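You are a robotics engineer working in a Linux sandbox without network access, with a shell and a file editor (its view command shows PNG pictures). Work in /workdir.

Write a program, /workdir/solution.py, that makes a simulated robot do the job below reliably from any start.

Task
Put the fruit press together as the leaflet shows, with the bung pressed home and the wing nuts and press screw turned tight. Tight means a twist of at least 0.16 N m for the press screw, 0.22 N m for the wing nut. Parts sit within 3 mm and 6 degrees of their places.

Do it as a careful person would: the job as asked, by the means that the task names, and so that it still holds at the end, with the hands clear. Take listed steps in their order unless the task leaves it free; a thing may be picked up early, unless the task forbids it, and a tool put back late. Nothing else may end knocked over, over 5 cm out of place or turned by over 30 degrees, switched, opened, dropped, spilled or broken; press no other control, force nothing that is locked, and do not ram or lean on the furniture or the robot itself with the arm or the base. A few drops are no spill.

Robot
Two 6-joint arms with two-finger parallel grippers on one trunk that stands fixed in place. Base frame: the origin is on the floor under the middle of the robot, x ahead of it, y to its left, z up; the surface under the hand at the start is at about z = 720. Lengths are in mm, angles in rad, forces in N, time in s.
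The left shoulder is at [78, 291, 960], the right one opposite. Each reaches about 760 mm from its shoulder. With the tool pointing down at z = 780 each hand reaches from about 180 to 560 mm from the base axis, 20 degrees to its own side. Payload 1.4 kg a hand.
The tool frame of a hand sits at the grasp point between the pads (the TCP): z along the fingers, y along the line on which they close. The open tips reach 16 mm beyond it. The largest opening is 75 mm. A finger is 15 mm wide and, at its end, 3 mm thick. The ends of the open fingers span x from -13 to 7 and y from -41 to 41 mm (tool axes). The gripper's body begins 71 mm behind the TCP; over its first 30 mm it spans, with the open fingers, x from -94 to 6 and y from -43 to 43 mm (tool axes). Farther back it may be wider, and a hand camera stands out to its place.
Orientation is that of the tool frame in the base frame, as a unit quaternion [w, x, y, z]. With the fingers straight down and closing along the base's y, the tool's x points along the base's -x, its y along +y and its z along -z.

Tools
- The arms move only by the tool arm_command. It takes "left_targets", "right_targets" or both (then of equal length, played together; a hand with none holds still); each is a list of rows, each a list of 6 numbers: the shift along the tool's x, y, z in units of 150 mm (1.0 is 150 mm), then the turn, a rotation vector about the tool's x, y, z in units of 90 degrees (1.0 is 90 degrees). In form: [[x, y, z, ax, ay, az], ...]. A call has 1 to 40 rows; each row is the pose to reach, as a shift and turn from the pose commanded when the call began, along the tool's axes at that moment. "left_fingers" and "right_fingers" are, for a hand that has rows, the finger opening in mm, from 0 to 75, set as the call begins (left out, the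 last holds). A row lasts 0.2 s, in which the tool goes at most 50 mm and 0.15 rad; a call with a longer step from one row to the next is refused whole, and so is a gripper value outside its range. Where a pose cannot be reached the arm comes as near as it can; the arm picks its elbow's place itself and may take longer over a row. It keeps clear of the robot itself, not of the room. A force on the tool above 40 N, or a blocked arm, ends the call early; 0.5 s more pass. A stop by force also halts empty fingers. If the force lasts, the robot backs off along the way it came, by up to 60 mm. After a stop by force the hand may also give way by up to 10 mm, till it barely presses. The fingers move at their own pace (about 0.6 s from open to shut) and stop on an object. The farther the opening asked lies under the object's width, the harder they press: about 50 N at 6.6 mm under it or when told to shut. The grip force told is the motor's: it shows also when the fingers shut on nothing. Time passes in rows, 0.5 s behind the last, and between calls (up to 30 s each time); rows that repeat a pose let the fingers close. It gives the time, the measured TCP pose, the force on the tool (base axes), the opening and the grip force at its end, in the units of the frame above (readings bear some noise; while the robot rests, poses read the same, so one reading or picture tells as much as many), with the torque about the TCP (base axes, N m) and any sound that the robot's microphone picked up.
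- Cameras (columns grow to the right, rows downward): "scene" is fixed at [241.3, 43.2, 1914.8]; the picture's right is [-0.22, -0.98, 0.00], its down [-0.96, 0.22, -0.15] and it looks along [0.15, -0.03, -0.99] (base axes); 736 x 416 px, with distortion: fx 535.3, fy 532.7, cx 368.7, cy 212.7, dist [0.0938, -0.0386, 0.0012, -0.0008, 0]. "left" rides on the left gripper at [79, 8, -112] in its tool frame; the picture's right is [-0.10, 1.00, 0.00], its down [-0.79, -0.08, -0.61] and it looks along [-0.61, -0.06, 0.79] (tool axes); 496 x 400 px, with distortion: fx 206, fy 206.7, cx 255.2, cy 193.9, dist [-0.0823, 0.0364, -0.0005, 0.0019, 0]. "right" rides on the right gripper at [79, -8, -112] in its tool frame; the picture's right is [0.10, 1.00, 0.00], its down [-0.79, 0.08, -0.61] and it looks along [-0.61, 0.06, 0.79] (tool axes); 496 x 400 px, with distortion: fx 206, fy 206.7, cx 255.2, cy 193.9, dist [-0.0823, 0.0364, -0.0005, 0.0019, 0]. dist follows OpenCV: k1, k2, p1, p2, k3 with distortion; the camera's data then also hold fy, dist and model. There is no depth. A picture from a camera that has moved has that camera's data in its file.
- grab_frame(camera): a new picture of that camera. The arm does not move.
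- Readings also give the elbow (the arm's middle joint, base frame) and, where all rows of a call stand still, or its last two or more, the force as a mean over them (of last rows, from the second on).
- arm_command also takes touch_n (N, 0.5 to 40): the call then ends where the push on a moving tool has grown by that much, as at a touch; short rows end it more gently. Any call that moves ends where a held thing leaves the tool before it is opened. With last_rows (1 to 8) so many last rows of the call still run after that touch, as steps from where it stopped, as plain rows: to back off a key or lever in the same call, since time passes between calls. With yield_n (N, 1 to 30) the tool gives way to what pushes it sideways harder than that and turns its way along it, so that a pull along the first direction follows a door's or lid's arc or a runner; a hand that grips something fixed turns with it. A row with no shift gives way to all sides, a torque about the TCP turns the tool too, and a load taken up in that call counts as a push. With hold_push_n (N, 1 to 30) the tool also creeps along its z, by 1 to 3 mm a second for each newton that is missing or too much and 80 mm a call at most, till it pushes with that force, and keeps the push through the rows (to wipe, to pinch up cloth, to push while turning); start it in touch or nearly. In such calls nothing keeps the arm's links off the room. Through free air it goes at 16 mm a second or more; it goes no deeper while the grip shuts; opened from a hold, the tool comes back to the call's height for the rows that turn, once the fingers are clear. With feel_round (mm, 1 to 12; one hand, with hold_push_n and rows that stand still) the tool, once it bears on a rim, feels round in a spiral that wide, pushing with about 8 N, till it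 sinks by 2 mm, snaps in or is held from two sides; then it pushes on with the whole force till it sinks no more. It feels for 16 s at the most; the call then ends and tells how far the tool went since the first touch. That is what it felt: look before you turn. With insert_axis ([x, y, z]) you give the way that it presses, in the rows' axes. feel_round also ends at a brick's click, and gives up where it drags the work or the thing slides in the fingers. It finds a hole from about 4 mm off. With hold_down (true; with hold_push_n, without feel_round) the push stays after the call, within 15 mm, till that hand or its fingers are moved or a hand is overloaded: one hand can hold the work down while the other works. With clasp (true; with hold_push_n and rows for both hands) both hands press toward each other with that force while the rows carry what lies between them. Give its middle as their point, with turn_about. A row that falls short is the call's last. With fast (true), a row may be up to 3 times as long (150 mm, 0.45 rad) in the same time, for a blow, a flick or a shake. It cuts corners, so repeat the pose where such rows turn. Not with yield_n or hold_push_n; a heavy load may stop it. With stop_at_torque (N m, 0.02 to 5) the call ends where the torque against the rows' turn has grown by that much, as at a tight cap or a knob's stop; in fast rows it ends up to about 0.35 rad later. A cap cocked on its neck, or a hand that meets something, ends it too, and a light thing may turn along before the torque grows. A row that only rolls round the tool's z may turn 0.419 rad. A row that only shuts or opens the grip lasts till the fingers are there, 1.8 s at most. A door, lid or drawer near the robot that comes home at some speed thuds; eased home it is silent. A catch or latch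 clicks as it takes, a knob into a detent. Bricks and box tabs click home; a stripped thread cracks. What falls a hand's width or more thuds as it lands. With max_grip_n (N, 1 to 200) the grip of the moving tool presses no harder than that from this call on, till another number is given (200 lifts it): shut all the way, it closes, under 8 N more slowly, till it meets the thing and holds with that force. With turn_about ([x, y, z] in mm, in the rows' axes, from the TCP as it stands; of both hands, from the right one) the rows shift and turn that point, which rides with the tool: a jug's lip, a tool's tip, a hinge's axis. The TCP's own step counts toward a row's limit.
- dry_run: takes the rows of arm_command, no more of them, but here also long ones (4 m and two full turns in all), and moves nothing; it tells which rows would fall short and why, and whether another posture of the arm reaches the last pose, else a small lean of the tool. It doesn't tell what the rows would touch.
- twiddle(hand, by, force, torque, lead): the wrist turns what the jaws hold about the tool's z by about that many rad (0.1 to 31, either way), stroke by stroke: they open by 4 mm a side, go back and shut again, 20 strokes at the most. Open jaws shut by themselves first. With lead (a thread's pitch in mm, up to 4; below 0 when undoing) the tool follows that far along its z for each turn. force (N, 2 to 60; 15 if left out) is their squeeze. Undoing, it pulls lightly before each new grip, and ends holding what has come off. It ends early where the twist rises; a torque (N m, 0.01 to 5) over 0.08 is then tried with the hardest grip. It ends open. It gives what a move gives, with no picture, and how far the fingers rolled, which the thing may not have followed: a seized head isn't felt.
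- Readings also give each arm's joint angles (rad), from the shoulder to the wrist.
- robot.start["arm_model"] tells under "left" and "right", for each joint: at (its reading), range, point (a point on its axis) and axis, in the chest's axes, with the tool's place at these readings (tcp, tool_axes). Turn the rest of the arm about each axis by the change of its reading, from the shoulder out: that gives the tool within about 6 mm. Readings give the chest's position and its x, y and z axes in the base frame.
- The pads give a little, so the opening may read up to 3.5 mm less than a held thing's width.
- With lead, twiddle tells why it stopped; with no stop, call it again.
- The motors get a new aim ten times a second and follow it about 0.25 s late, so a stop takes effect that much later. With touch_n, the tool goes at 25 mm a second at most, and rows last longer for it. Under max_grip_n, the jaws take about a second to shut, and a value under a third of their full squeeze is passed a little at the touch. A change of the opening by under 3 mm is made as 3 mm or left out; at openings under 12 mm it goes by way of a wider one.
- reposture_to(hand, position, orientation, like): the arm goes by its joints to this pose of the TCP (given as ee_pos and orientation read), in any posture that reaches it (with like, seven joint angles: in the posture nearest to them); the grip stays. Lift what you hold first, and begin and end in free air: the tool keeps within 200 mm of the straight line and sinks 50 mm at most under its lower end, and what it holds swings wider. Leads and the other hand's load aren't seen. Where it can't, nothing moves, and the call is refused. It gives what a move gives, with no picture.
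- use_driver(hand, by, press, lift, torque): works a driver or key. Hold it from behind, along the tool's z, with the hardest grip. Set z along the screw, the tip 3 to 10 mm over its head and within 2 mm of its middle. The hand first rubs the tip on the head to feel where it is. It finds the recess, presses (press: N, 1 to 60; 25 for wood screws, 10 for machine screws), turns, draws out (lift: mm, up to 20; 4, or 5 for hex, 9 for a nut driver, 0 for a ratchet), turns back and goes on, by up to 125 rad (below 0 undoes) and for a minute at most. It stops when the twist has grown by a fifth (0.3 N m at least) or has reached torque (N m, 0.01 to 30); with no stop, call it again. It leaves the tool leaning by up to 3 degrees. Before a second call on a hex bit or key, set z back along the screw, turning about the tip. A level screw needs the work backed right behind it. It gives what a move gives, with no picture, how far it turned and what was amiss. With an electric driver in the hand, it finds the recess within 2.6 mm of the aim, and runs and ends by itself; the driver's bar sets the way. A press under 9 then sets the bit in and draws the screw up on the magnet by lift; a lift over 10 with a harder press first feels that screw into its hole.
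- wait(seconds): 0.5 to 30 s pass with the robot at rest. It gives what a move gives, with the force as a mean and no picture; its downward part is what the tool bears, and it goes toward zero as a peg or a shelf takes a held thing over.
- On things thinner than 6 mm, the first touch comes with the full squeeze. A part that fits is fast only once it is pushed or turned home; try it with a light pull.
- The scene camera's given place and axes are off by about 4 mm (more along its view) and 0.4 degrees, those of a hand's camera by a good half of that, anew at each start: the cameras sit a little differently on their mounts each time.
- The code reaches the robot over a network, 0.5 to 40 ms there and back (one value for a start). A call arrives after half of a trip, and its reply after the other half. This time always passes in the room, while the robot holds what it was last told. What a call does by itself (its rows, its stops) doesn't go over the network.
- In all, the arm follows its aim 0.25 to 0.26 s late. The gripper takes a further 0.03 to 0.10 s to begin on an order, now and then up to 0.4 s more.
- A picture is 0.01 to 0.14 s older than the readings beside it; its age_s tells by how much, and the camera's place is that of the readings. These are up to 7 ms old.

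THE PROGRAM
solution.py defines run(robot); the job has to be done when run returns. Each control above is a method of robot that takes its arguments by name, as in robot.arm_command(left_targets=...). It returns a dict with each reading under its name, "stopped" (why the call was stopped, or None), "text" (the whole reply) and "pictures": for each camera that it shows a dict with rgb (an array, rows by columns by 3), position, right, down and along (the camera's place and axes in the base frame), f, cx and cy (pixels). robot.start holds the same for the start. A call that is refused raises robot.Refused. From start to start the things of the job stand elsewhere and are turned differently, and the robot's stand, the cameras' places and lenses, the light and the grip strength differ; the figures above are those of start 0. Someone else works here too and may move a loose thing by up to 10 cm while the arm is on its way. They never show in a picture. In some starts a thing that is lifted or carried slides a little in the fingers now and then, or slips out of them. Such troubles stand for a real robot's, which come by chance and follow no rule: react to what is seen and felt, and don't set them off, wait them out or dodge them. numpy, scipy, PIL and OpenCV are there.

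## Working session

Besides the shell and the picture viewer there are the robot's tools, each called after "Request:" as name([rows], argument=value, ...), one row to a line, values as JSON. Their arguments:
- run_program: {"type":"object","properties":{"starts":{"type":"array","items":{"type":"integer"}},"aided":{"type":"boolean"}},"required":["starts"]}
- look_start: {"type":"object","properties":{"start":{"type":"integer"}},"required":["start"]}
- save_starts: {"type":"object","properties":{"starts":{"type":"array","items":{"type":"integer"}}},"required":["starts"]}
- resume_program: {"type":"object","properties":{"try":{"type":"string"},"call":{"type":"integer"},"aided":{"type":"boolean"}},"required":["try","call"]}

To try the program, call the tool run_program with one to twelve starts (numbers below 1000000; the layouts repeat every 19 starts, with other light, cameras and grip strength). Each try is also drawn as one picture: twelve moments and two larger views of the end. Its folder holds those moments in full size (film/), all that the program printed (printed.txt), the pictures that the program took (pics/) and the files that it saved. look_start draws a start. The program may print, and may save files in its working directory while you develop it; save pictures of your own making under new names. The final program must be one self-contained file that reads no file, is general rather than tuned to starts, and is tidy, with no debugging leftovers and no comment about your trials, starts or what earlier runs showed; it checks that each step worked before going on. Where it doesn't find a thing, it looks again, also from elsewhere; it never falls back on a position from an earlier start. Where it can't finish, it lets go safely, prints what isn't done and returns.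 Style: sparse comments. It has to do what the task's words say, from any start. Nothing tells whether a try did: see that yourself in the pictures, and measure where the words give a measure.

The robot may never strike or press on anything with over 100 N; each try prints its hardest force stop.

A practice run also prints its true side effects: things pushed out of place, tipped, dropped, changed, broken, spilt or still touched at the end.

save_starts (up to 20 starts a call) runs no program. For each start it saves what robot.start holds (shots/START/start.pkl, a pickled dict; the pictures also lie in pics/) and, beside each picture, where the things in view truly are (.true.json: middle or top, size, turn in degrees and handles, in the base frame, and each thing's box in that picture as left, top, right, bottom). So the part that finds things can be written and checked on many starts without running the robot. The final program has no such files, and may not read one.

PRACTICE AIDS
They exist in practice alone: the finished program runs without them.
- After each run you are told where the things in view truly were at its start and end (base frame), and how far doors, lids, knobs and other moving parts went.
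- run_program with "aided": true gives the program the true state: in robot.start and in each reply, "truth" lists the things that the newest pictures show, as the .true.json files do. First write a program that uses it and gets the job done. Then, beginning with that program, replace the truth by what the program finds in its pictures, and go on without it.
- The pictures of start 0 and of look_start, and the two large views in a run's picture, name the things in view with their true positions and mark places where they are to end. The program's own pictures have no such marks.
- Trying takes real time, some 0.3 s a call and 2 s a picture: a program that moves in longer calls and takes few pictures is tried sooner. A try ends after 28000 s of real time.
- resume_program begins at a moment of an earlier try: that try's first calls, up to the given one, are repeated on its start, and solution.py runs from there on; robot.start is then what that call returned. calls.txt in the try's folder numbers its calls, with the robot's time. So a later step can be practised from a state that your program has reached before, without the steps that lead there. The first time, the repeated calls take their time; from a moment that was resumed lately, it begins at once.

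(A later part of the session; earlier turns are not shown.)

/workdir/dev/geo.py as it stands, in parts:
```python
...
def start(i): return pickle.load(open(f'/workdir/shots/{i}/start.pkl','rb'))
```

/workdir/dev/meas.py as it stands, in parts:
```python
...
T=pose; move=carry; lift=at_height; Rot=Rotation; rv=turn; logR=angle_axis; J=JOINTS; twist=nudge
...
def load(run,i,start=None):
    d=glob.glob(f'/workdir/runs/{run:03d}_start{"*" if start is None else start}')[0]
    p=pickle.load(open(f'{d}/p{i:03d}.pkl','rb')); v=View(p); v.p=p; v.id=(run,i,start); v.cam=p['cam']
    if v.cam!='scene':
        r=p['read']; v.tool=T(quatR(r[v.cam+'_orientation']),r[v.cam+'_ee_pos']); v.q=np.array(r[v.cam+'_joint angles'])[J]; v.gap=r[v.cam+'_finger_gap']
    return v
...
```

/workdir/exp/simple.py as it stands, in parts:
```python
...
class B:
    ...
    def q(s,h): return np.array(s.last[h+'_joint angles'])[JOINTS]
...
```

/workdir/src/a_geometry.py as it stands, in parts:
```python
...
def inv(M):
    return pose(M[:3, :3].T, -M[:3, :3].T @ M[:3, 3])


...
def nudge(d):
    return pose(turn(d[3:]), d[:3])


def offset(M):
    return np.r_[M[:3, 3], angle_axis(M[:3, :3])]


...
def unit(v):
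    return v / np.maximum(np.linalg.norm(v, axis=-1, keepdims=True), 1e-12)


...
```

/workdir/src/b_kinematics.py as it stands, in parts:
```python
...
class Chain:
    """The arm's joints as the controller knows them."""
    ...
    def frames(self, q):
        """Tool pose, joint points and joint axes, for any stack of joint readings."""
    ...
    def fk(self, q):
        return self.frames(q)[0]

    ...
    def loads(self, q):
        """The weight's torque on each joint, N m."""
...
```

```bash
cd /workdir && cat src/a_geometry.py src/b_kinematics.py src/c_shape.py
```

```text
"""Assembles the fruit press: bung, strainer, cage, staves, ram, beam, wing nuts, press screw."""
import itertools

import cv2
import numpy as np
from scipy.spatial import ConvexHull
from scipy.spatial.transform import Rotation

TABLE = 720.0
UP = np.array([0.0, 0.0, 1.0])


class Failed(Exception):
    """A step did not work."""


# ---------------------------------------------------------------- geometry

def turn(w):
    return Rotation.from_rotvec(w).as_matrix()


def angle_axis(R):
    return Rotation.from_matrix(R).as_rotvec()


def rx(deg):
    return turn([np.radians(deg), 0, 0])


def ry(deg):
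    return turn([0, np.radians(deg), 0])


def rz(deg):
    return turn([0, 0, np.radians(deg)])


def pose(R=np.eye(3), p=(0, 0, 0)):
    M = np.eye(4)
    M[:3, :3], M[:3, 3] = R, p
    return M


def shift(x=0.0, y=0.0, z=0.0):
    return pose(p=(x, y, z))


def on_table(x, y, yaw=0.0, z=0.0):
    return pose(rz(yaw), (x, y, TABLE + z))


def inv(M):
    return pose(M[:3, :3].T, -M[:3, :3].T @ M[:3, 3])


def carry(M, points):
    return np.asarray(points, float) @ M[:3, :3].T + M[:3, 3]


def nudge(d):
    return pose(turn(d[3:]), d[:3])


def offset(M):
    return np.r_[M[:3, 3], angle_axis(M[:3, :3])]


def between(A, B, t):
    """The pose at the fraction t of the way from A to B."""
    return A @ nudge(t * offset(inv(A) @ B))


def unit(v):
    return v / np.maximum(np.linalg.norm(v, axis=-1, keepdims=True), 1e-12)


def heading(v):
    return np.degrees(np.arctan2(v[1], v[0]))


def wrap(deg, period=360.0):
    return (deg + period / 2) % period - period / 2


def slant(M):
    return np.degrees(np.arccos(np.clip(M[2, 2], -1, 1)))


def pointing(yaw, tilt):
    """Fingers down, then leaned by tilt towards the heading yaw; they close level."""
    return rz(yaw) @ ry(-tilt) @ np.diag([-1.0, 1.0, -1.0])


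def ngon(r, n, start=0.0):
    a = start + np.arange(n) * 2 * np.pi / n
    return r * np.c_[np.cos(a), np.sin(a)]


def rect(w, h, x=0.0, y=0.0):
    return np.array([[-w, -h], [w, -h], [w, h], [-w, h]]) / 2 + [x, y]


def at_height(xy, z):
    return np.c_[xy, np.full(len(xy), float(z))]


def skew(v):
    return np.cross(np.eye(3), np.asarray(v)[..., None, :])


# ---------------------------------------------------------------- kinematics

JOINTS = [0, 1, 3, 4, 5, 6]


class Chain:
    """The arm's joints as the controller knows them."""

    def __init__(self, start, side):
        model = start["arm_model"][side]
        chest = np.round(start["chest position"], -1)
        self.zero = np.array(model["at"])[JOINTS]
        self.limits = np.array(model["range"])[JOINTS]
        self.points = np.array(model["point"])[JOINTS] + chest
        self.axes = unit(np.array(model["axis"])[JOINTS])
        R = Rotation.from_matrix(np.array(model["tool_axes"]).T).as_matrix()
        self.tool = pose(R, np.array(model["tcp"]) + chest)
        self.shoulder = self.points[0, :2]
        self.cross = skew(self.axes)
        self.cross2 = self.cross @ self.cross

    def frames(self, q):
        """Tool pose, joint points and joint axes, for any stack of joint readings."""
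        d = (np.asarray(q) - self.zero)[..., None, None]
        steps = np.eye(3) + np.sin(d) * self.cross + (1 - np.cos(d)) * self.cross2
        R, p = np.broadcast_to(np.eye(3), steps.shape[:-3] + (3, 3)), 0.0
        points, axes = [], []
        for j in range(6):
            points.append(R @ self.points[j] + p)
            axes.append(R @ self.axes[j])
            R = R @ steps[..., j, :, :]
            p = points[-1] - R @ self.points[j]
        M = np.zeros(R.shape[:-2] + (4, 4))
        M[..., :3, :3], M[..., :3, 3], M[..., 3, 3] = R, p, 1
        return M @ self.tool, np.stack(points, -2), np.stack(axes, -2)

    def fk(self, q):
        return self.frames(q)[0]

    def jacobian(self, q, point=None):
        M, points, axes = self.frames(q)
        point = M[..., :3, 3] if point is None else point
        lever = np.cross(axes, point[..., None, :] - points)
        return np.swapaxes(np.concatenate([lever, axes], -1), -1, -2)

    def ik(self, goals, seed=None):
        """Joint angles for a stack of tool poses, and how far each stays off (mm)."""
        goals = np.asarray(goals)
        q = np.array(np.broadcast_to(self.guess(goals) if seed is None else seed, goals.shape[:-2] + (6,)))
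        weight = np.array([1, 1, 1, 200, 200, 200.0])
        for _ in range(40):
            M = self.fk(q)
            spin = angle_axis((goals[..., :3, :3] @ np.swapaxes(M[..., :3, :3], -1, -2)).reshape(-1, 3, 3))
            error = np.concatenate([goals[..., :3, 3] - M[..., :3, 3], spin.reshape(q.shape[:-1] + (3,))], -1) * weight
            if np.abs(error).max() < 0.01:
                break
            J = self.jacobian(q) * weight[:, None]
            Jt = np.swapaxes(J, -1, -2)
            step = np.linalg.solve(Jt @ J + 30 * np.eye(6), Jt @ error[..., None])[..., 0]
            q += step / np.maximum(1, np.abs(step).max(-1, keepdims=True) / 0.4)
            q[..., 2] = np.maximum(q[..., 2], 0.2)
        return q, np.linalg.norm(error, axis=-1)

    def guess(self, goals):
        wrist = goals[..., :3, 3] - 200 * goals[..., :3, 2]
        swing = np.arctan2(wrist[..., 1] - self.shoulder[1], wrist[..., 0] - self.shoulder[0])
        q = np.tile([0, 0.5, 1.5, 0.6, np.pi / 2, 0], goals.shape[:-2] + (1,))
        q[..., 0] = swing * self.axes[0, 2]
        return q

    def margin(self, q):
        """Least angle left to a joint's end; a nearly straight elbow counts as one."""
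        room = np.minimum(q - self.limits[:, 0], self.limits[:, 1] - q)
        return np.minimum(room.min(-1), q[..., 2] - 0.42)

    def loads(self, q):
        """The weight's torque on each joint, N m."""
        M, points, axes = self.frames(q)
        masses = ((1, 1.3, (points[..., 1, :] + points[..., 2, :]) / 2),
                  (2, 0.9, (points[..., 2, :] + points[..., 3, :]) / 2),
                  (3, 0.45, points[..., 4, :] + 20 * axes[..., 4, :]),
                  (4, 0.35, (M @ [-44, 0, -165, 1])[..., :3]),
                  (5, 0.6, (M @ [-40, 0, -95, 1])[..., :3]))
        torque = 0.0
        for last, kg, centre in masses:
            lever = np.cross(axes, centre[..., None, :] - points)[..., 2]
            torque = torque - 9.81e-3 * kg * lever * (np.arange(6) <= last)
        return torque


# ---------------------------------------------------------------- shapes and pictures

class Shape:
    """A part's edges, as sample points with directions, and the convex solids that hide things."""

    def __init__(self):
        self.points, self.tangents, self.cones, self.solids = [], [], [], []
        self.frame = np.eye(4)
        self.planes = None

    def line(self, a, b, n):
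        a, b = carry(self.frame, [a, b])
        self.points.append(a + np.outer((np.arange(n) + 0.5) / max(n, 1) * 0.8 + 0.1, b - a))
        self.tangents.append(np.tile(unit(b - a), (n, 1)))

    def loop(self, corners, n):
        for a, b, k in zip(corners, np.roll(corners, -1, 0), np.resize(n, len(corners))):
            self.line(a, b, k)

    def circle(self, z, r, n, x=0.0, y=0.0):
        ring = ngon(1, n, 0.1)
        self.points.append(carry(self.frame, at_height(ring * r + [x, y], z)))
        self.tangents.append(at_height(ring[:, ::-1] * [-1, 1], 0) @ self.frame[:3, :3].T)

    def solid(self, outline, z0, z1, top=None):
        top = outline if top is None else top
        self.solids.append(carry(self.frame, np.r_[at_height(outline, z0), at_height(top, z1)]))

    def prism(self, outline, z0, z1, around, upright, bottom=True):
        self.solid(outline, z0, z1)
        self.loop(at_height(outline, z1), around)
        if bottom:
            self.loop(at_height(outline, z0), around)
        for corner in outline:
            self.line([*corner, z0], [*corner, z1], upright)

    def cone(self, z0, z1, r0, r1, n, x=0.0, y=0.0):
        self.solid(ngon(r0, 16) + [x, y], z0, z1, ngon(r1, 16) + [x, y])
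        if n:
            self.cones.append((*carry(self.frame, [[x, y, z0], [x, y, z1]]), r0, r1, n))

    def edges(self, eye):
        """Edge points and directions, with the outlines of round parts as seen from eye."""
        points, tangents = list(self.points), list(self.tangents)
        for a, b, r0, r1, n in self.cones:
            z = unit(b - a)
            height = (eye - a) @ z
            out = eye - a - height * z
            c = np.clip((r0 + (r1 - r0) * height / np.linalg.norm(b - a)) / np.linalg.norm(out), -1, 1)
            for side in (-1, 1):
                radial = c * unit(out) + side * np.sqrt(1 - c * c) * (skew(z) @ unit(out))
                p, q = a + r0 * radial, b + r1 * radial
                points.append(p + np.outer((np.arange(n) + 0.5) / n * 0.8 + 0.1, q - p))
                tangents.append(np.tile(unit(q - p), (n, 1)))
        return np.vstack(points), np.vstack(tangents)

    def hides(self, eye, points, slack=0.3):
        if self.planes is None:
            self.planes = [np.unique(ConvexHull(v).equations.round(4), axis=0) for v in self.solids]
            self.centres = np.array([(v.min(0) + v.max(0)) / 2 for v in self.solids])
            self.radii = np.array([np.linalg.norm(v - c, axis=1).max() for v, c in zip(self.solids, self.centres)])
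        sight = points - eye
        away = self.centres - eye
        near = (away ** 2).sum(1) - (unit(sight) @ away.T) ** 2 < self.radii ** 2
        hidden = np.zeros(len(points), bool)
        for k in np.flatnonzero(near.any(0)):
            rays, planes = np.flatnonzero(near[:, k] & ~hidden), self.planes[k]
            rate = sight[rays] @ planes[:, :3].T
            t = -(planes[:, :3] @ eye + planes[:, 3] + slack) / np.where(np.abs(rate) < 1e-9, 1e-9, rate)
            enter = np.where(rate <= -1e-9, t, 0).max(1, initial=0)
            hidden[rays] = enter < np.where(rate > -1e-9, t, 1).min(1, initial=1)
        return hidden
```

```bash
cd /workdir && cat exp/simple.py exp/data1.py dev/vis.py dev/meas.py dev/models.py
```

```text
import pickle
DEAD_UP=np.radians([.37,1.05,.7,.95,.6,.65]); DEAD_DN=np.radians([.37,1.3,1.15,.8,.75,.7])
def read_pose(r,h):
    w,x,y,z=r[h+'_orientation']; return pose(Rotation.from_quat([x,y,z,w]).as_matrix(),r[h+'_ee_pos'])
class B:
    def __init__(s,robot):
        s.r=robot; s.last=robot.start; s.n=0
        s.k={h:Chain(robot.start,h) for h in ('left','right')}
        s.c={h:s.q(h) for h in s.k}
    def q(s,h): return np.array(s.last[h+'_joint angles'])[JOINTS]
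    def send(s,h,qs,**k):
        for i in range(0,len(qs),40):
            C=inv(s.k[h].fk(s.c[h]))
            rows=[list(offset(C@G)/([150]*3+[np.pi/2]*3)) for G in s.k[h].fk(np.array(qs[i:i+40]))]
            s.last=s.r.arm_command(**{h+'_targets':rows},**k); s.c[h]=np.array(qs[i:i+40][-1])
            short=[v for a,v in s.last.items() if 'reach' in a]
            if short or s.last['stopped']: print('STOP',h,short,s.last['stopped']); s.c[h]=s.q(h); return
    def jgo(s,h,q,hold=2,**k):
        a=s.c[h]; t=np.linspace(0,1,21)[:,None]; M=s.k[h].fk(a+(q-a)*t)
        L=max(np.linalg.norm(np.diff(M[:,:3,3],axis=0),axis=1).max()*20/35,max(np.linalg.norm(offset(inv(x)@y)[3:]) for x,y in zip(M,M[1:]))*20/.12)
        n=int(L)+1
        s.send(h,[a+(q-a)*(i+1)/n for i in range(n)]+[q]*hold,**k)
    def go(s,h,p,R,**k):
        q,e=s.k[h].ik(pose(R,p))
        if e>.5 or s.k[h].margin(q)<.03: print('UNREACH',h,p); return False
        s.jgo(h,q,**k); return True
    def pic(s,c):
        g=s.r.grab_frame(camera=c); r=g['pictures'][c]
        r['read']={a:v for a,v in s.last.items() if a!='pictures'}; r['cam']=c; r['cmd']=dict(s.c); r['truth']=g.get('truth')
        pickle.dump(r,open("p%03d.pkl"%s.n,'wb')); s.n+=1
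        return r
def run(robot):
    b=B(robot); pickle.dump(robot.start,open('start.pkl','wb'))
    rng=np.random.default_rng(int(abs(robot.start['left_ee_pos'][1])*10))
    S={'left':1,'right':-1}
    def park(h): b.go(h,[230,S[h]*520,1010],pointing(S[h]*10,5))
    park('left'); park('right'); b.pic('scene')
    for h,g in S.items():
        for p,y,t in (([340,g*400,1000],0,0),([480,g*350,1020],0,25),([480,g*150,1020],-g*20,28),([340,g*150,1000],0,0),([340,g*20,980],-g*30,5)):
            if b.go(h,p,pointing(y,t),**{h+'_fingers':75}): b.pic(h)
        k=b.k[h]; n=0
        while n<9:
            y=-g*25+rng.uniform(-95,95); t=rng.uniform(-10,50); R=pointing(y,t)@rx(rng.uniform(-20,20))
            cam=R@[79,0,-112]; look=R@unit(np.array([-.33,0,.95]))
            tgt=np.array([rng.uniform(470,540),rng.uniform(-150,120),790]); p=tgt-look*rng.uniform(230,380)-cam
            q,e=k.ik(pose(R,p))
            if e>.5 or k.margin(q)<.1: continue
            M=k.fk(b.c[h]+(q-b.c[h])*np.linspace(0,1,15)[:,None])
            low=min((M@[*x,1])[:,2].min() for x in ((0,0,16),(0,40,16),(0,-40,16),(100,0,-120),(-94,50,-48),(-94,-50,-48)))
            if low<940 or p[0]<280: continue
            b.jgo(h,q,**{h+'_fingers':(75,40,20,0)[n%4]},hold=3); b.pic(h); n+=1
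        b.go(h,[400,g*200,1020],pointing(0,20)); park(h)
import cv2
from scipy.spatial import ConvexHull
from kin import *

def unit(v): return v/np.linalg.norm(v,axis=-1,keepdims=True)
def move(M,P): return P@M[:3,:3].T+M[:3,3]
def ngon(r,n,start=0.0):
    a=start+np.arange(n)*2*np.pi/n
    return r*np.c_[np.cos(a),np.sin(a)]
def rect(w,h,x=0,y=0): return np.array([[-w,-h],[w,-h],[w,h],[-w,h]])/2+[x,y]
def lift(xy,z): return np.c_[xy,np.full(len(xy),float(z))]

class Shape:
    def __init__(s):
        s.P=[];s.D=[];s.cones=[];s.solids=[];s.M=np.eye(4)
    def line(s,a,b,n):
        a,b=move(s.M,np.array([a,b],float))
        s.P.append(a+np.outer((np.arange(n)+.5)/n*.8+.1,b-a)); s.D.append(np.tile(unit(b-a),(n,1)))
    def loop(s,pts,n):
        n=np.resize(n,len(pts))
        for a,b,k in zip(pts,np.roll(pts,-1,0),n): s.line(a,b,k)
    def circle(s,x,y,z,r,n):
        c=ngon(1,n,.1)
        s.P.append(move(s.M,lift(c*r+[x,y],z))); s.D.append(lift(c[:,::-1]*[-1,1],0)@s.M[:3,:3].T)
    def solid(s,pts): s.solids.append(move(s.M,np.asarray(pts,float)))
    def prism(s,xy,z0,z1,n,up,top=True,bottom=True):
        s.solid(np.r_[lift(xy,z0),lift(xy,z1)])
        if top: s.loop(lift(xy,z1),n)
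        if bottom: s.loop(lift(xy,z0),n)
        for p in xy:
            if up: s.line([*p,z0],[*p,z1],up)
    def cone(s,x,y,z0,z1,r0,r1,n,solid=True):
        if n: s.cones.append((*move(s.M,np.array([[x,y,z0],[x,y,z1]],float)),r0,r1,n))
        if solid: s.solid(np.r_[lift(ngon(r0,16)+[x,y],z0),lift(ngon(r1,16)+[x,y],z1)])
    def edges(s,eye):
        P,D=list(s.P),list(s.D)
        for a,b,r0,r1,n in s.cones:
            z=unit(b-a); e=eye-a; h=e@z; e=e-h*z; d=np.linalg.norm(e); x=e/d; y=np.cross(z,x)
            c=np.clip((r0+(r1-r0)*h/np.linalg.norm(b-a))/d,-1,1)
            for side in (-1,1):
                o=c*x+side*np.sqrt(1-c*c)*y
                p,q=a+r0*o,b+r1*o
                P.append(p+np.outer((np.arange(n)+.5)/n*.8+.1,q-p)); D.append(np.tile(unit(q-p),(n,1)))
        return np.vstack(P),np.vstack(D)
    def hides(s,eye,P,slack=.3):
        if not hasattr(s,'planes'):
            s.planes=[np.unique(ConvexHull(v).equations.round(5),axis=0) for v in s.solids]
        out=np.zeros(len(P),bool)
        for E in s.planes:
            f0=E[:,:3]@eye+E[:,3]+slack; df=(P-eye)@E[:,:3].T
            t=-f0/np.where(np.abs(df)<1e-9,1e-9,df)
            out|=np.where(df<0,t,0).max(1).clip(0)<np.where(df>=0,t,1).min(1).clip(None,1)
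        return out

class View:
    def __init__(s,p):
        s.rgb=p['rgb']; s.h,s.w=s.rgb.shape[:2]
        s.f=np.array([p['f'],p.get('fy',p['f'])]); s.c=np.array([p['cx'],p['cy']],float); s.dist=np.array(p.get('dist',np.zeros(5)),float)
        s.read=T(Rot.from_matrix(np.array([p['right'],p['down'],p['along']]).T).as_matrix(),p['position'])
        s.pose=s.read.copy()
        s.img=cv2.GaussianBlur(s.rgb.astype(np.float32),(0,0),.6)
    def pix(s,Pc):
        n=Pc[...,:2]/np.maximum(Pc[...,2:],1e-3); n=n.clip(-3,3); x,y=n[...,0],n[...,1]; r=x*x+y*y
        k1,k2,p1,p2,k3=s.dist; g=1+r*(k1+r*(k2+r*k3))
        return np.stack([x*g+2*p1*x*y+p2*(r+2*x*x),y*g+p1*(r+2*y*y)+2*p2*x*y],-1)*s.f+s.c
    def project(s,P): return s.pix(move(inv(s.pose),np.asarray(P,float)))
    def rays(s,uv):
        K=np.array([[s.f[0],0,s.c[0]],[0,s.f[1],s.c[1]],[0,0,1]])
        n=cv2.undistortPointsIter(np.asarray(uv,float).reshape(-1,1,2),K,s.dist,None,None,(3,20,1e-6)).reshape(-1,2)
        return lift(n,1)@s.pose[:3,:3].T
    def onz(s,uv,z):
        d=s.rays(uv); return s.pose[:3,3]+d*((z-s.pose[2,3])/d[:,2])[:,None]
    def inside(s,uv,m=3): return (uv[...,0]>m)&(uv[...,0]<s.w-1-m)&(uv[...,1]>m)&(uv[...,1]<s.h-1-m)
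    def sample(s,img,uv):
        return cv2.remap(img,uv[...,0].astype(np.float32),uv[...,1].astype(np.float32),cv2.INTER_CUBIC,borderMode=cv2.BORDER_REPLICATE)
import sys,glob,pickle,os
os.environ['OMP_NUM_THREADS']=os.environ['OPENBLAS_NUM_THREADS']='1'
for f in ('a_geometry','b_kinematics','c_shape'): exec(open(f'/workdir/src/{f}.py').read())
np.set_printoptions(precision=2,suppress=True,linewidth=170)
src=open('/workdir/dev/vis.py').read()
T=pose; move=carry; lift=at_height; Rot=Rotation; rv=turn; logR=angle_axis; J=JOINTS; twist=nudge
exec(src[src.index('class View'):])
def quatR(q): return Rot.from_quat([q[1],q[2],q[3],q[0]]).as_matrix()
def load(run,i,start=None):
    d=glob.glob(f'/workdir/runs/{run:03d}_start{"*" if start is None else start}')[0]
    p=pickle.load(open(f'{d}/p{i:03d}.pkl','rb')); v=View(p); v.p=p; v.id=(run,i,start); v.cam=p['cam']
    if v.cam!='scene':
        r=p['read']; v.tool=T(quatR(r[v.cam+'_orientation']),r[v.cam+'_ee_pos']); v.q=np.array(r[v.cam+'_joint angles'])[J]; v.gap=r[v.cam+'_finger_gap']
    return v
old=open('/workdir/dev/meas_old.py').read()
exec(old[old.index('def handmask'):])
from meas import *
def base(p):
    b=Shape(); b.circle(p['rimz'],p['rimr'],48); b.circle(p['rimz'],p['rimi'],48); b.circle(p['botz'],p['rimr'],48)
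    b.cone(p['botz'],p['floor'],p['rimr'],p['rimr'],0)
    o=ngon(p['rimr'],24); i=ngon(p['rimi'],24)
    for k in range(24): b.solid(np.array([o[k],o[k-1],i[k],i[k-1]]),p['floor'],p['rimz'])
    b.circle(p['floor'],p['holer'],14,x=p['holex'])
    for y in (-p['piny'],0,p['piny']): b.cone(p['floor'],p['floor']+10,p['pinr'],p['pinr'],2,y=y)
    for s in (-1,1):
        y=s*p['posty']
        b.cone(p['footz'],p['sh'],p['postr'],p['postr'],16,y=y); b.circle(p['sh'],p['postr'],8,y=y)
        b.cone(p['sh'],p['top'],p['studr'],p['studr'],5,y=y); b.circle(p['top'],p['studr'],6,y=y)
        b.prism(rect(p['footw'],p['footy']-70,0,s*(p['footy']+70)/2),0,p['footz'],6,2)
    b.prism(rect(2*p['ffx'],p['ffw']),0,p['footz']-1,[0,6],2)
    return b
def rack(p):
    r=Shape(); r.prism(rect(p['rw'],p['rl']),0,p['rz'],14,3)
    for i in (-1,0,1):
        for j in (-1.5,-.5,.5,1.5):
            r.prism(rect(10,20,i*44,j*42),p['rz'],100,[0,2],5,bottom=False); r.loop(lift(rect(7,17,i*44,j*42),102),[0,2])
    return r
def beam(p):
    m=Shape(); m.prism(rect(232,32),0,p['bz'],[24,4],2); m.cone(p['bz'],26,p['nr'],p['nr'],1); m.circle(26,p['nr'],20); m.circle(26,p['ni'],12)
    for s in (-1,1): m.circle(p['bz'],p['hr'],12,x=s*p['posty'])
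    return m
def cage(p):
    c=Shape(); t=np.tan(np.radians(15)); ri,ro,si,so,sw=p['ci'],p['co'],p['si'],p['so'],p['sw']
    for k in range(12):
        c.frame=pose(rz(15+30*k))
        for z0,z1 in ((0,p['cl']),(p['cu'],p['ct'])):
            for a,b in ((ri,si),(so,ro)): c.solid(np.array([[a,-a*t],[a,a*t],[b,b*t],[b,-b*t]]),z0,z1)
            for r in (ri,ro):
                for z in (z0,z1): c.line([r,-r*t,z],[r,r*t,z],2)
            for s in (-1,1): c.line([si,s*sw,z1],[so,s*sw,z1],1)
            for r in (si,so): c.line([r,-sw,z1-1],[r,sw,z1-1],2)
        w=np.array([[si,sw],[so,sw]]); w=np.r_[w,(w[::-1]*[1,-1])@rz(30)[:2,:2].T]
        c.solid(w,0,p['cl']); c.solid(w,p['cu'],p['ct'])
        if k%3==2: c.prism(w,p['cl'],p['cu'],0,4)
    c.frame=np.eye(4)
    for s in (-1,1):
        x=s*p['piny']; c.cone(0,p['lz'],p['lr'],p['lr'],0,x=x); c.circle(p['lz'],p['lr'],10,x=x); c.circle(0,p['lr'],10,x=x); c.circle(p['lz'],p['li'],10,x=x)
    return c
def strainer(p):
    s=Shape(); s.cone(0,p['dz'],p['dr'],p['dr'],0); s.circle(p['dz'],p['dr'],48); s.cone(p['dz'],20,p['ur'],p['ur'],3); s.circle(20,p['ur'],20); s.circle(p['dz'],p['ur'],20); s.circle(20,p['ui'],10)
    return s
def ram(p):
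    s=Shape(); s.cone(0,p['az'],p['ar'],p['ar'],2); s.circle(p['az'],p['ar'],40); s.circle(0,p['ar'],40); s.cone(p['az'],88,p['sr'],p['sr'],10); s.circle(88,p['sr'],20)
    return s
PAR=dict(rimz=38,rimr=91,rimi=88,botz=17,floor=26,holex=-76,holer=6.6,piny=73,pinr=3.3,posty=100,footz=17,sh=154,postr=7,top=184,studr=4,footw=46,footy=119,ffx=88,ffw=40,
 rw=132,rl=176,rz=29,bz=15.5,nr=14,ni=7.4,hr=4.7,ci=47,co=64.7,si=50.5,so=61.5,sw=10.6,cl=14,cu=58,ct=72,lz=4,lr=9,li=4.5,dz=3,dr=44,ur=16,ui=4,az=16,ar=45.5,sr=15)
import json,functools
def layout(start):
    seen={}
    for c in ('scene','left','right'):
        for t in json.load(open(f'/workdir/shots/{start%19}/pics/000_{c}.true.json'))['things']: seen.setdefault(t['name'],[]).append(t)
    y=max(t['centre'][1] for t in seen['stave'])
    p=dict(base_x=495.,base_y=y+192,rack_x=540,rack_y=y-63,base_w=0,rack_w=0)
    for n,k in (('cross beam','beam'),('basket cage','cage'),('strainer disc','strainer'),('press ram','ram')):
        t=seen[n][0]; p[k+'_x'],p[k+'_y']=t['centre'][:2]; p[k+'_w']=t['yaw']
    return p
cache={}
class Spy(dict):
    def __getitem__(s,k): s.used.add(k); return dict.__getitem__(s,k)
keys={}
def shape(f,p):
    if f not in keys:
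        s=Spy(p); s.used=set(); f(s); keys[f]=sorted(s.used)
    k=(f,)+tuple(p[a] for a in keys[f])
    if k not in cache:
        if len(cache)>300: cache.clear()
        cache[k]=f(p)
    return cache[k]
def build(p): return [(shape(f,p),on_table(*[p[f.__name__+s] for s in ('_x','_y','_w')])) for f in (base,rack,beam,cage,strainer,ram)]
```

```bash
cd /workdir && cat dev/meas_old.py dev/m5.py dev/show.py; ls runs runs/008_start3 start0/pics
```

```text
def handmask(v):
    m=np.zeros((v.h,v.w),np.uint8)
    if v.cam=='scene': return m
    C=inv(v.read)@v.tool; g=v.gap/2
    for pts in ([(x,sg*y,z) for x,y,z in ((-8,g-3,18),(10,g-3,18),(-8,g+6,18),(10,g+6,18),(10,g-3,-75),(10,g+30,-55),(10,g+30,-80),(-94,g-3,-48),(-94,g+30,-48))] for sg in (1,-1)):
        cv2.fillConvexPoly(m,cv2.convexHull(v.pix(move(C,np.array(pts,float))).astype(np.int32)),1)
    pts=[(x,y,z) for x in (-94,8) for y in (-50,50) for z in (-60,-90)]
    cv2.fillConvexPoly(m,cv2.convexHull(v.pix(move(C,np.array(pts,float))).astype(np.int32)),1)
    m[300:]=1
    return m
def visible(v,things,k):
    sh,M=things[k]; eye=v.pose[:3,3]
    P,D=sh.edges(move(inv(M),eye)); P=move(M,P); D=D@M[:3,:3].T
    uv=v.project(P); t=v.project(P+D*.5)-uv; ln=np.linalg.norm(t,axis=1)
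    ok=v.inside(uv)&(move(inv(v.pose),P)[:,2]>20)&(ln>.02)
    if not hasattr(v,'mask'): v.mask=handmask(v)
    i=uv[ok].astype(int); ok[ok]=v.mask[i[:,1],i[:,0]]==0
    for s2,M2 in things:
        if ok.any(): ok[ok]=~s2.hides(move(inv(M2),eye),move(inv(M2),P[ok]))
    t=t/np.maximum(ln,1e-9)[:,None]
    return P,uv,np.c_[-t[:,1],t[:,0]],ok
def profile(v,uv,n,R):
    o=np.arange(-R-.5,R+.51,.5); t=n[:,::-1]*[1,-1]
    if not hasattr(v,'sq'): v.sq=np.sqrt(v.img+10)
    g=sum(v.sample(v.sq,uv[:,None]+n[:,None]*o[None,:,None]+t[:,None]*k) for k in (-1,0,1))/3
    return o[1:-1],np.linalg.norm(g[:,2:]-g[:,:-2],axis=2)
def match(v,uv,n,R):
    o,g=profile(v,uv,n,R+1)
    pk=(g[:,1:-1]>=g[:,2:])&(g[:,1:-1]>g[:,:-2])
    sc=np.where(pk,np.minimum(g[:,1:-1],1.5)*np.exp(-.5*(o[1:-1]/(R*.7))**2),0)
    j=sc.argmax(1)+1; i=np.arange(len(j)); a,b,c=g[i,j-1],g[i,j],g[i,j+1]
    return o[j]+np.clip(.25*(a-c)/np.minimum(a-2*b+c,-1e-6),-.5,.5),np.where(sc.max(1)>0,np.clip((b-.15)/.5,0,1),0)
def coarse(v,things,deg=7,step=.5):
    U=[visible(v,things,k) for k in range(len(things))]
    P=np.vstack([u[0][u[3]] for u in U]); n=np.vstack([u[2][u[3]] for u in U])
    if len(P)<10: return
    k=len(P)//250+1; P=P[::k]; n=n[::k]
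    im=np.sqrt(cv2.GaussianBlur(v.img,(0,0),1.2)+10); gx=cv2.Sobel(im,-1,1,0)/8; gy=cv2.Sobel(im,-1,0,1)/8
    Pc=move(inv(v.pose),P); best=(0,); g=np.radians(np.arange(-deg,deg+.01,step))
    for rz in np.radians(np.arange(-deg*.7,deg*.7+.01,1.2)):
        W=np.array([(a,b,rz) for a in g for b in g]); R=Rot.from_rotvec(W).as_matrix()
        uv=v.pix(Pc@R.transpose(0,2,1))
        sc=np.minimum(np.linalg.norm(v.sample(gx,uv)*n[:,:1]+v.sample(gy,uv)*n[:,1:],axis=2),.4).mean(1)
        if sc.max()>best[0]: best=(sc.max(),R[sc.argmax()])
    v.pose=v.pose@T(best[1].T)
def bundle(views,build,par,free,Rs=(4,3,2,1.5),campri=(15,.1),movecam=True,its=2):
    for R in Rs:
        th=build(par); obs=[]
        for v in views:
            o=[]
            for k in range(len(th)):
                P,uv,n,ok=visible(v,th,k); ii=np.flatnonzero(ok)
                if len(ii):
                    d,w=match(v,uv[ii],n[ii],R); o.append((k,ii,uv[ii]+n[ii]*d[:,None],n[ii],w))
            obs.append(o)
        def pts(v,o,th):
            return np.vstack([np.zeros((0,3))]+[move(th[k][1],th[k][0].edges(move(inv(th[k][1]),v.pose[:3,3]))[0][ii]) for k,ii,*_ in o])
        x0=dict(par)
        for it in range(its):
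            if free: th=build(par)
            ths=[build({**par,f:par[f]+.05}) for f in free]; nf=len(free); N=nf+6*len(views)
            H=np.eye(N)*1e-9; g=np.zeros(N); H[:nf,:nf]+=np.eye(nf)/4; g[:nf]+=np.array([par[f]-x0[f] for f in free])/4
            for a,(v,o) in enumerate(zip(views,obs)):
                tg,n=[np.vstack([np.zeros((0,2))]+[x[j] for x in o]) for j in (2,3)]
                res=lambda P,M:((v.pix(move(inv(M),P))-tg)*n).sum(1)
                P=pts(v,o,th); r=res(P,v.pose); w=np.concatenate([np.zeros(0)]+[x[4] for x in o])/(1+(r/(R*.3))**2)**2/.25
                eps=np.array([.05]*3+[2e-4]*3)
                Jm=np.array([(res(pts(v,o,t),v.pose)-r)/.05 for t in ths]+[(res(P,v.pose@twist(e))-r)/e.sum() for e in np.diag(eps)]).T
                ix=np.r_[:nf,nf+6*a:nf+6*a+6]; H[np.ix_(ix,ix)]+=Jm.T@(Jm*w[:,None]); g[ix]+=Jm.T@(w*r)
                D=inv(getattr(v,'prior',v.read))@v.pose; pw=1/np.repeat(campri if v.cam!='scene' else (4,.007),3)**2
                if not movecam: pw=pw*1e8; D=np.eye(4)
                H[ix[nf:],ix[nf:]]+=pw; g[ix[nf:]]+=pw*offset(D)
                v.fit=(len(r),round(float(np.mean(np.abs(r)<.6)),2) if len(r) else 0)
            d=-np.linalg.solve(H,g); C=np.linalg.inv(H)
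            for f,x in zip(free,d): par[f]+=x
            for a,v in enumerate(views): v.pose=v.pose@twist(d[nf+6*a:nf+6*a+6]); v.cov=C[nf+6*a:nf+6*a+6,nf+6*a:nf+6*a+6]
    return par
def overlay(v,things,sc=3,crop=None,half=None):
    im=cv2.resize(v.rgb[:,:,::-1],None,fx=sc,fy=sc,interpolation=cv2.INTER_CUBIC); pts=[]
    for k in range(len(things)):
        P,uv,n,ok=visible(v,things,k); pts.append(uv[ok])
        for p in (uv[ok]+.5)*sc-.5: cv2.circle(im,tuple(np.round(p*8).astype(int)),8,(0,255,0),-1,cv2.LINE_AA,3)
    if half is not None:
        c=v.project([crop])[0]; im=cv2.getRectSubPix(im,(2*half*sc,2*half*sc),tuple((c+.5)*sc))
    if v.cam!='scene':
        im=im[::-1,::-1]
        if crop is not None and half is None: im=im[crop[0]*sc:crop[1]*sc,crop[2]*sc:crop[3]*sc]
    im=np.ascontiguousarray(im); cv2.putText(im,str(v.id[1]),(3,18),0,.6,(0,255,255),1); return im
def sheet(ims,cols,name='a'):
    h=max(i.shape[0] for i in ims); w=max(i.shape[1] for i in ims)
    ims=[np.pad(i,((0,h-i.shape[0]),(0,w-i.shape[1]),(0,0))) for i in ims]
    while len(ims)%cols: ims.append(ims[0]*0)
    cv2.imwrite(f'/workdir/tmp/{name}.png',np.vstack([np.hstack(ims[i:i+cols]) for i in range(0,len(ims),cols)]))
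from models import *
PAR.update({'rimz': 37.5, 'rimr': 92.5, 'rimi': 88.6, 'botz': 19, 'floor': 26, 'holex': -76.3, 'holer': 6.3, 'pinr': 3,'footz': 16.5,'footy': 119.5, 'ffx': 87.6, 'ffw': 41.4, 'rw': 131.6, 'rl': 175.7, 'rz': 28.5, 'bz': 15.6, 'nr': 14.2, 'ni': 7, 'hr': 4.5, 'ci': 47, 'co': 65.1, 'si': 50.5, 'so': 61.4, 'sw': 10.7, 'cl': 13.0, 'cu': 59.7, 'lz': 6, 'lr': 9, 'li': 4.5, 'dz': 3.4, 'dr': 45.3, 'ur': 17, 'ui': 3.8, 'az': 15.6, 'ar': 45.4, 'sr': 14.8})
if __name__=='__main__':
    par={**PAR,**layout(1)}
    V=[load(5,i) for i in (14,17,18,21,22,23,24,25,26,27,28,30)]
    th=build(par)
    for v in V: coarse(v,th)
    free=['rimz','rimr','rimi','botz','floor','holex','holer','piny','pinr','posty','footz','sh','top','studr','ffx','ffw','bz','nr','ni','hr','rz','base_x','base_y','beam_w']
    bundle(V,build,par,[],Rs=(5,4,3))
    bundle(V,build,par,free,Rs=(3,2.5,2,1.5,1.5),its=1)
    print({k:round(float(par[k]),1) for k in free})
    th=build(par); B=on_table(par['base_x'],par['base_y'])
    ims=[overlay(V[i],th,8,carry(B,p),22) for i,p in ((7,[0,0,32]),(9,[0,0,32]),(6,[-76,0,26]),(8,[-76,0,26]),(9,[-85,0,26]),(11,[0,-100,172]),(7,[0,-73,32]),(4,[0,-100,172]))]
    sheet(ims,4)
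    out=[]
    for s in (2,3,4,5,7,8,9,10,12,13):
        par={**PAR,**layout(s)}; th=build(par)
        W=[load(8,i,s) for i in range(1,29)]
        for v in W: coarse(v,th)
        bundle(W,build,par,[],Rs=(6,4,3))
        bundle(W,build,par,['beam_w','cage_w','base_x','base_y','beam_x','beam_y','cage_x','cage_y'],Rs=(2,1.5),its=1)
        print(s,round(par['base_x'],1),round(par['base_y'],1),[v.fit[1] for v in W])
        out+=[dict(start=s,i=v.id[1],cam=v.cam,q=v.q,c=v.p['cmd'][v.cam],tool=v.tool,read=v.read,pose=v.pose,cov=v.cov,fit=v.fit) for v in W]
    pickle.dump(out,open('poses8.pkl','wb'))
import sys,pickle,cv2,numpy as np,glob
# show.py run cols scale crop(y0,y1,x0,x1 in rotated picture or -) idx...
run=glob.glob(f'/workdir/runs/{int(sys.argv[1]):03d}_*')[0]; cols=int(sys.argv[2]); sc=float(sys.argv[3]); crop=sys.argv[4]
ims=[]
for a in sys.argv[5:]:
    a,_,c=a.partition(':'); c=c or crop
    p=pickle.load(open(f'{run}/p{int(a):03d}.pkl','rb')); im=p['rgb'][:,:,::-1]
    if p['cam']!='scene': im=im[::-1,::-1]
    if c!='-':
        y0,y1,x0,x1=map(int,c.split(',')); im=im[y0:y1,x0:x1]
    im=cv2.resize(np.ascontiguousarray(im),None,fx=sc,fy=sc,interpolation=cv2.INTER_CUBIC)
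    cv2.putText(im,a,(3,18),0,0.6,(0,255,255),1); ims.append(im)
h=max(i.shape[0] for i in ims); w=max(i.shape[1] for i in ims)
ims=[np.pad(i,((0,h-i.shape[0]),(0,w-i.shape[1]),(0,0))) for i in ims]
while len(ims)%cols: ims.append(ims[0]*0)
cv2.imwrite('/workdir/tmp/a.png',np.vstack([np.hstack(ims[i:i+cols]) for i in range(0,len(ims),cols)]))
runs:
002_start1
003_start0
004_start0
005_start1
006_start1
007_start1
008_start10
008_start12
008_start13
008_start2
008_start3
008_start4
008_start5
008_start7
008_start8
008_start9

runs/008_start3:
calls.txt
film
film.png
p000.pkl
p001.pkl
p002.pkl
p003.pkl
p004.pkl
p005.pkl
p006.pkl
p007.pkl
p008.pkl
p009.pkl
p010.pkl
p011.pkl
p012.pkl
p013.pkl
p014.pkl
p015.pkl
p016.pkl
p017.pkl
p018.pkl
p019.pkl
p020.pkl
p021.pkl
p022.pkl
p023.pkl
p024.pkl
p025.pkl
p026.pkl
p027.pkl
p028.pkl
pics
printed.txt
solution.py
start.pkl

start0/pics:
000_left.json
000_left.png
000_right.json
000_right.png
000_scene.json
000_scene.png
```

View /workdir/start0/pics/000_scene.png

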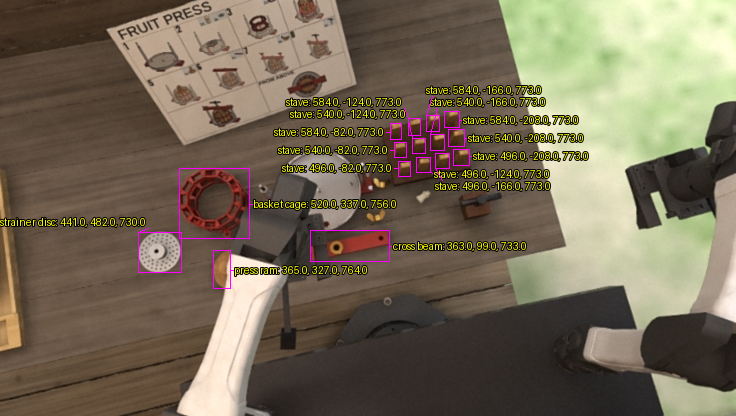

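```bash
cd /workdir/dev && cat > k1.py <<'EOF'
from meas import *
from scipy.optimize import least_squares
D=pickle.load(open('poses8.pkl','rb'))
starts=sorted({d['start'] for d in D})
CH={(s,h):Chain(pickle.load(open(f'/workdir/runs/008_start{s}/start.pkl','rb')),h) for s in starts for h in('left','right')}
def data(s,h): return [d for d in D if d['start']==s and d['cam']==h and d['fit'][1]>=.6 and d['fit'][0]>120]
def feats(k,d):
    tau=k.loads(d['q']); return tau
def resid(k,L,fn,x):
    out=[]
    for d in L:
        M=k.fk(d['q']+fn(d,x))@inv(k.fk(d['q']))@d['read']@nudge(x[:6]*[1,1,1,.01745,.01745,.01745])
        out.append(offset(inv(M)@d['pose']))
    return np.array(out)
if __name__=='__main__':
  for s in starts:
    for h in ('left','right'):
        L=data(s,h); k=CH[s,h]
        if len(L)<9: print(s,h,len(L)); continue
        for d in L: d['tau']=k.loads(d['q']); d['W']=np.linalg.cholesky(np.linalg.inv(d['cov']*4+np.diag([.3]*3+[.001]*3)**2))
        fn=lambda d,x: np.radians(x[6:12]+x[12:18]*d['tau'])
        pri=np.r_[[2.5]*3,[.3]*3,[2]*6,[.01,.2,.2,1,1,3]]
        f=lambda x: np.r_[np.concatenate([d['W'].T@r for d,r in zip(L,resid(k,L,fn,x))]),x/pri]
        x=least_squares(f,np.zeros(18),loss='soft_l1').x; r=resid(k,L,fn,x)
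        print(s,h,len(L),'cam',x[:6],'off',x[6:12],'comp',x[12:18],'rms',np.sqrt((r**2).mean(0))*[1,1,1,57,57,57])
EOF
python3 k1.py
```

```text
2 left 14 cam [ 0.34  0.98 -1.46 -0.25 -0.16 -0.17] off [-1.32  1.89 -2.11  2.32 -1.75  1.29] comp [-0.   -0.03  0.12  0.89  0.74 -0.35] rms [1.57 1.53 1.35 0.29 0.2  0.14]
2 right 2
3 left 13 cam [-1.72 -1.76  4.2  -0.09  0.06  0.15] off [ 0.54 -0.21 -1.58  0.57  1.89 -0.98] comp [ 0.    0.06  0.16  0.71 -0.38 11.29] rms [0.78 1.06 0.85 0.22 0.15 0.17]
3 right 14 cam [ 0.82  0.29  1.51 -0.12  0.12  0.07] off [-0.16  1.06 -2.28  2.28  0.98  0.66] comp [ 0.   -0.03  0.15  0.61  0.41  0.88] rms [1.57 1.49 0.86 0.13 0.15 0.13]
4 left 14 cam [ 0.08  1.29  3.39 -0.32 -0.06 -0.07] off [ 0.56  1.61 -3.1   3.03  2.58  0.61] comp [-0.    0.04 -0.05  0.94 -0.13  3.28] rms [1.9  1.55 0.99 0.22 0.2  0.2 ]
4 right 14 cam [ 0.13 -1.64  0.49 -0.15  0.08  0.1 ] off [ 0.4  -2.85  3.43 -3.23  0.4   2.7 ] comp [ 0.    0.14 -0.13  0.26  0.97 -0.43] rms [2.39 1.09 0.97 0.15 0.19 0.17]
5 left 12 cam [-0.92  3.39 -2.33 -0.13  0.18  0.29] off [ 1.19  0.01 -0.01 -1.54  2.03 -2.76] comp [ 0.   -0.    0.07  0.42  0.58  2.02] rms [0.89 2.34 1.38 0.32 0.28 0.26]
5 right 12 cam [-0.04  2.22  1.39 -0.06  0.26  0.32] off [-1.28  0.71 -2.75  1.7  -1.14  3.34] comp [ 0.    0.03  0.45  0.57 -0.43  0.79] rms [1.32 1.63 1.64 0.33 0.2  0.21]
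7 left 14 cam [-1.9   0.6   2.02 -0.25 -0.11 -0.06] off [ 0.34 -1.47  0.25 -1.36  1.09  1.03] comp [-0.    0.08  0.1   0.45  1.64 -0.25] rms [1.71 1.69 0.64 0.2  0.16 0.23]
7 right 10 cam [ 1.14 -3.51 -0.7  -0.09  0.17  0.03] off [-0.28  4.4  -5.64  4.78  1.75 -3.55] comp [ 0.   -0.14  0.18  0.62 -0.8  -0.54] rms [4.62 2.1  0.91 0.42 0.2  0.14]
8 left 14 cam [ 2.21  0.99  1.02 -0.06 -0.   -0.11] off [-0.66 -0.92  0.21  0.28 -0.63  2.52] comp [-0.    0.11 -0.    0.64  1.34  0.11] rms [1.09 1.27 1.18 0.16 0.2  0.22]
8 right 14 cam [ 2.9   0.62 -1.3   0.11 -0.21 -0.39] off [ 0.81 -3.22  3.57 -3.48  0.56 -1.67] comp [-0.    0.19 -0.17  0.54  1.84  0.96] rms [3.28 2.67 2.03 0.4  0.28 0.27]
9 left 11 cam [-1.19  0.67  7.3  -0.19  0.25  0.33] off [-0.28  1.21 -2.94  2.67  1.27  0.09] comp [-0.    0.01  0.14  0.63 -0.99  2.47] rms [1.56 1.25 0.74 0.17 0.18 0.17]
9 right 14 cam [-3.26 -0.27  1.04 -0.01  0.04  0.17] off [-0.99 -0.3  -0.73  1.27 -1.23  1.82] comp [-0.    0.05  0.06  0.5   1.37  2.3 ] rms [0.76 0.89 1.17 0.23 0.28 0.25]
10 left 14 cam [-2.01  3.09  2.3   0.16 -0.04  0.09] off [ 0.47 -5.5   4.91 -4.46 -0.72 -2.95] comp [-0.    0.32 -0.19  0.6   1.22 -0.62] rms [3.32 2.54 1.88 0.33 0.23 0.31]
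10 right 13 cam [-2.99  2.58  0.79 -0.03 -0.03  0.08] off [-0.2  -1.47  0.42 -0.75 -0.4   1.93] comp [-0.    0.16  0.16  0.03  0.24 -0.6 ] rms [1.24 1.29 0.67 0.19 0.16 0.2 ]
12 left 13 cam [ 1.46  0.16 -4.09 -0.14  0.13  0.01] off [-0.93  0.2  -1.33  0.85 -1.86  1.41] comp [0.   0.04 0.1  0.63 1.59 0.66] rms [1.14 2.03 0.83 0.23 0.18 0.17]
12 right 14 cam [ 0.37  2.25 -4.95  0.03 -0.27 -0.14] off [ 0.5  -1.55  1.1  -1.42  1.22  1.52] comp [0.   0.12 0.03 0.4  0.26 0.52] rms [1.44 1.74 1.03 0.27 0.17 0.2 ]
13 left 14 cam [-0.8   1.    2.3  -0.14  0.18  0.3 ] off [ 0.28 -0.62 -1.41 -0.28  0.77 -1.82] comp [-0.    0.06  0.21  0.69  2.14  0.33] rms [1.03 1.95 1.21 0.29 0.26 0.16]
13 right 13 cam [ 0.97 -1.26  4.73 -0.19  0.24  0.05] off [-0.48  3.62 -5.43  6.09  0.04 -3.56] comp [ 0.    0.04 -0.08  0.72 -0.71  0.43] rms [3.58 1.95 2.18 0.28 0.19 0.18]
```

```bash
cd /workdir/dev && cat > k2.py <<'EOF'
from k1 import *
from scipy.optimize import minimize
def groups(k,d):
    C=d['read']; M,pts,ax=k.frames(d['q']); Rt=C[:3,:3].T; p=C[:3,3]; q=d['q']
    def rot(a,o): return np.r_[Rt@np.cross(a,p-o),Rt@a]*np.pi/180
    def tr(a): return np.r_[Rt@a,0,0,0]
    J=[rot(ax[j],pts[j]) for j in range(6)]; tau=k.loads(q); G={}
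    I=np.eye(6); G['camp']=list(I[:3]); G['camr']=list(I[3:]*np.pi/180)
    for j in range(6):
        G[f'off{j}']=[J[j]]
        if j: G[f'comp{j}']=[J[j]*tau[j]]
        G[f'gain{j}']=[J[j]*(q[j]-[0,.5,1.5,.6,1.57,0][j])]
        G[f'dir{j}']=[J[j]*np.clip((d['c'][j]-q[j])/.008,-1,1)]
        if j>2: G[f'sg{j}']=[J[j]*np.tanh(tau[j]/.05)]
        G[f'sin{j}']=[J[j]*np.sin(2*q[j]),J[j]*np.cos(2*q[j])]
    G['basep']=[tr(a) for a in np.eye(3)]; G['baser']=[rot(a,pts[0]) for a in np.eye(3)[:2]]
    for j in (1,2,3): 
        u=unit(pts[j+1]-pts[j]-((pts[j+1]-pts[j])@ax[1])*ax[1]); G[f'len{j}']=[tr(u)]
    for j in (1,2,3,4,5):
        u=unit(np.cross(ax[j],[.3,.5,.8])); 
        F=k.frames(q)
    for j in (1,2,3):
        u=unit(pts[j+1]-pts[j]-((pts[j+1]-pts[j])@ax[1])*ax[1]); G[f'tw{j}']=[rot(u,pts[j]),rot(np.cross(u,ax[1]),pts[j])]
    return G,J
S=[]
for s in starts:
    for h in ('left','right'):
        L=data(s,h); k=CH[s,h]
        if len(L)<9: continue
        g=[groups(k,d) for d in L]; names=list(g[0][0])
        A={n:np.vstack([np.array(x[0][n]).T for x in g]) for n in names}
        y=np.concatenate([offset(inv(d['read'])@d['pose']) for d in L])
        # one relinearisation
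        from scipy.linalg import block_diag
        N=block_diag(*[d['cov'] for d in L])
        NJ=[block_diag(*[np.outer(x[1][j],x[1][j]) for x in g]) for j in range(6)]
        S.append((A,y,N,NJ,(s,h)))
shared=[n for n in names if n[:4] in('comp','gain') or n[:2] in ('di','sg','le','of')]
def cov(x,s):
    A,y,N,NJ,_=s
    return sum(np.exp(2*a)*A[n]@A[n].T for a,n in zip(x,names))+np.exp(2*x[-7])*N+sum(np.exp(2*a)*n for a,n in zip(x[-6:],NJ))
def nll(x,show=False):
    Ki=[np.linalg.inv(cov(x,s)) for s in S]; B=[np.hstack([s[0][n] for n in shared]) for s in S]
    H=sum(b.T@k@b for b,k in zip(B,Ki))+np.eye(len(shared))*.25; m=np.linalg.solve(H,sum(b.T@k@s[1] for b,k,s in zip(B,Ki,S)))
    v=0; g=np.zeros(len(x))
    for s,k,b in zip(S,Ki,B):
        r=s[1]-b@m; al=k@r; v+=.5*r@al-.5*np.linalg.slogdet(k)[1]; Q=k-np.outer(al,al)
        parts=[s[0][n]@s[0][n].T for n in names]+[s[2]]+s[3]
        g+=np.array([(Q*p).sum() for p in parts])*np.exp(2*x)
    if show: print({n:(round(a,2),round(e,2)) for n,a,e in zip(shared,m.tolist(),np.sqrt(np.diag(np.linalg.inv(H))).tolist())})
    return v,g
x=np.r_[np.zeros(len(names))-1,1,[-2]*6]
r=minimize(nll,x,jac=True,method='L-BFGS-B',bounds=[(-6,3)]*len(x),options=dict(maxiter=80)); print(r.fun)
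print({n:round(float(np.exp(a)),2) for n,a in zip(names+['N']+list('123456'),r.x)}); nll(r.x,True)
EOF
time python3 k2.py
```

```text
-3953.38830938293
{'camp': 2.04, 'camr': 0.12, 'off0': 0.33, 'gain0': 0.01, 'dir0': 0.0, 'sin0': 0.0, 'off1': 0.13, 'comp1': 0.0, 'gain1': 0.01, 'dir1': 0.02, 'sin1': 0.0, 'off2': 0.22, 'comp2': 0.01, 'gain2': 0.01, 'dir2': 0.0, 'sin2': 0.01, 'off3': 1.8, 'comp3': 0.13, 'gain3': 0.01, 'dir3': 0.0, 'sg3': 0.44, 'sin3': 0.01, 'off4': 1.34, 'comp4': 0.05, 'gain4': 0.02, 'dir4': 0.0, 'sg4': 0.02, 'sin4': 0.02, 'off5': 2.49, 'comp5': 0.34, 'gain5': 0.01, 'dir5': 0.01, 'sg5': 0.03, 'sin5': 0.0, 'basep': 5.64, 'baser': 0.64, 'len1': 0.44, 'len2': 0.51, 'len3': 0.2, 'tw1': 0.06, 'tw2': 0.0, 'tw3': 0.01, 'N': 1.74, '1': 0.07, '2': 0.0, '3': 0.02, '4': 0.03, '5': 0.04, '6': 0.01}
{'off0': (0.01, 0.08), 'gain0': (0.07, 0.02), 'dir0': (-0.2, 0.01), 'off1': (0.14, 0.36), 'comp1': (0.05, 0.04), 'gain1': (0.17, 0.29), 'dir1': (-0.07, 0.01), 'off2': (0.11, 0.48), 'comp2': (0.0, 0.09), 'gain2': (0.09, 0.09), 'dir2': (-0.03, 0.01), 'off3': (-0.46, 0.48), 'comp3': (0.45, 0.1), 'gain3': (-0.04, 0.14), 'dir3': (-0.04, 0.0), 'sg3': (0.92, 0.2), 'off4': (0.15, 0.31), 'comp4': (-1.31, 0.68), 'gain4': (-0.55, 0.26), 'dir4': (-0.1, 0.01), 'sg4': (0.12, 0.02), 'off5': (0.23, 0.55), 'comp5': (0.02, 2.0), 'gain5': (0.02, 0.01), 'dir5': (-0.06, 0.01), 'sg5': (0.22, 0.14), 'len1': (-0.95, 0.39), 'len2': (0.12, 0.37), 'len3': (0.27, 0.49)}
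real	0m2.882s
user	0m2.688s
sys	0m0.164s
```

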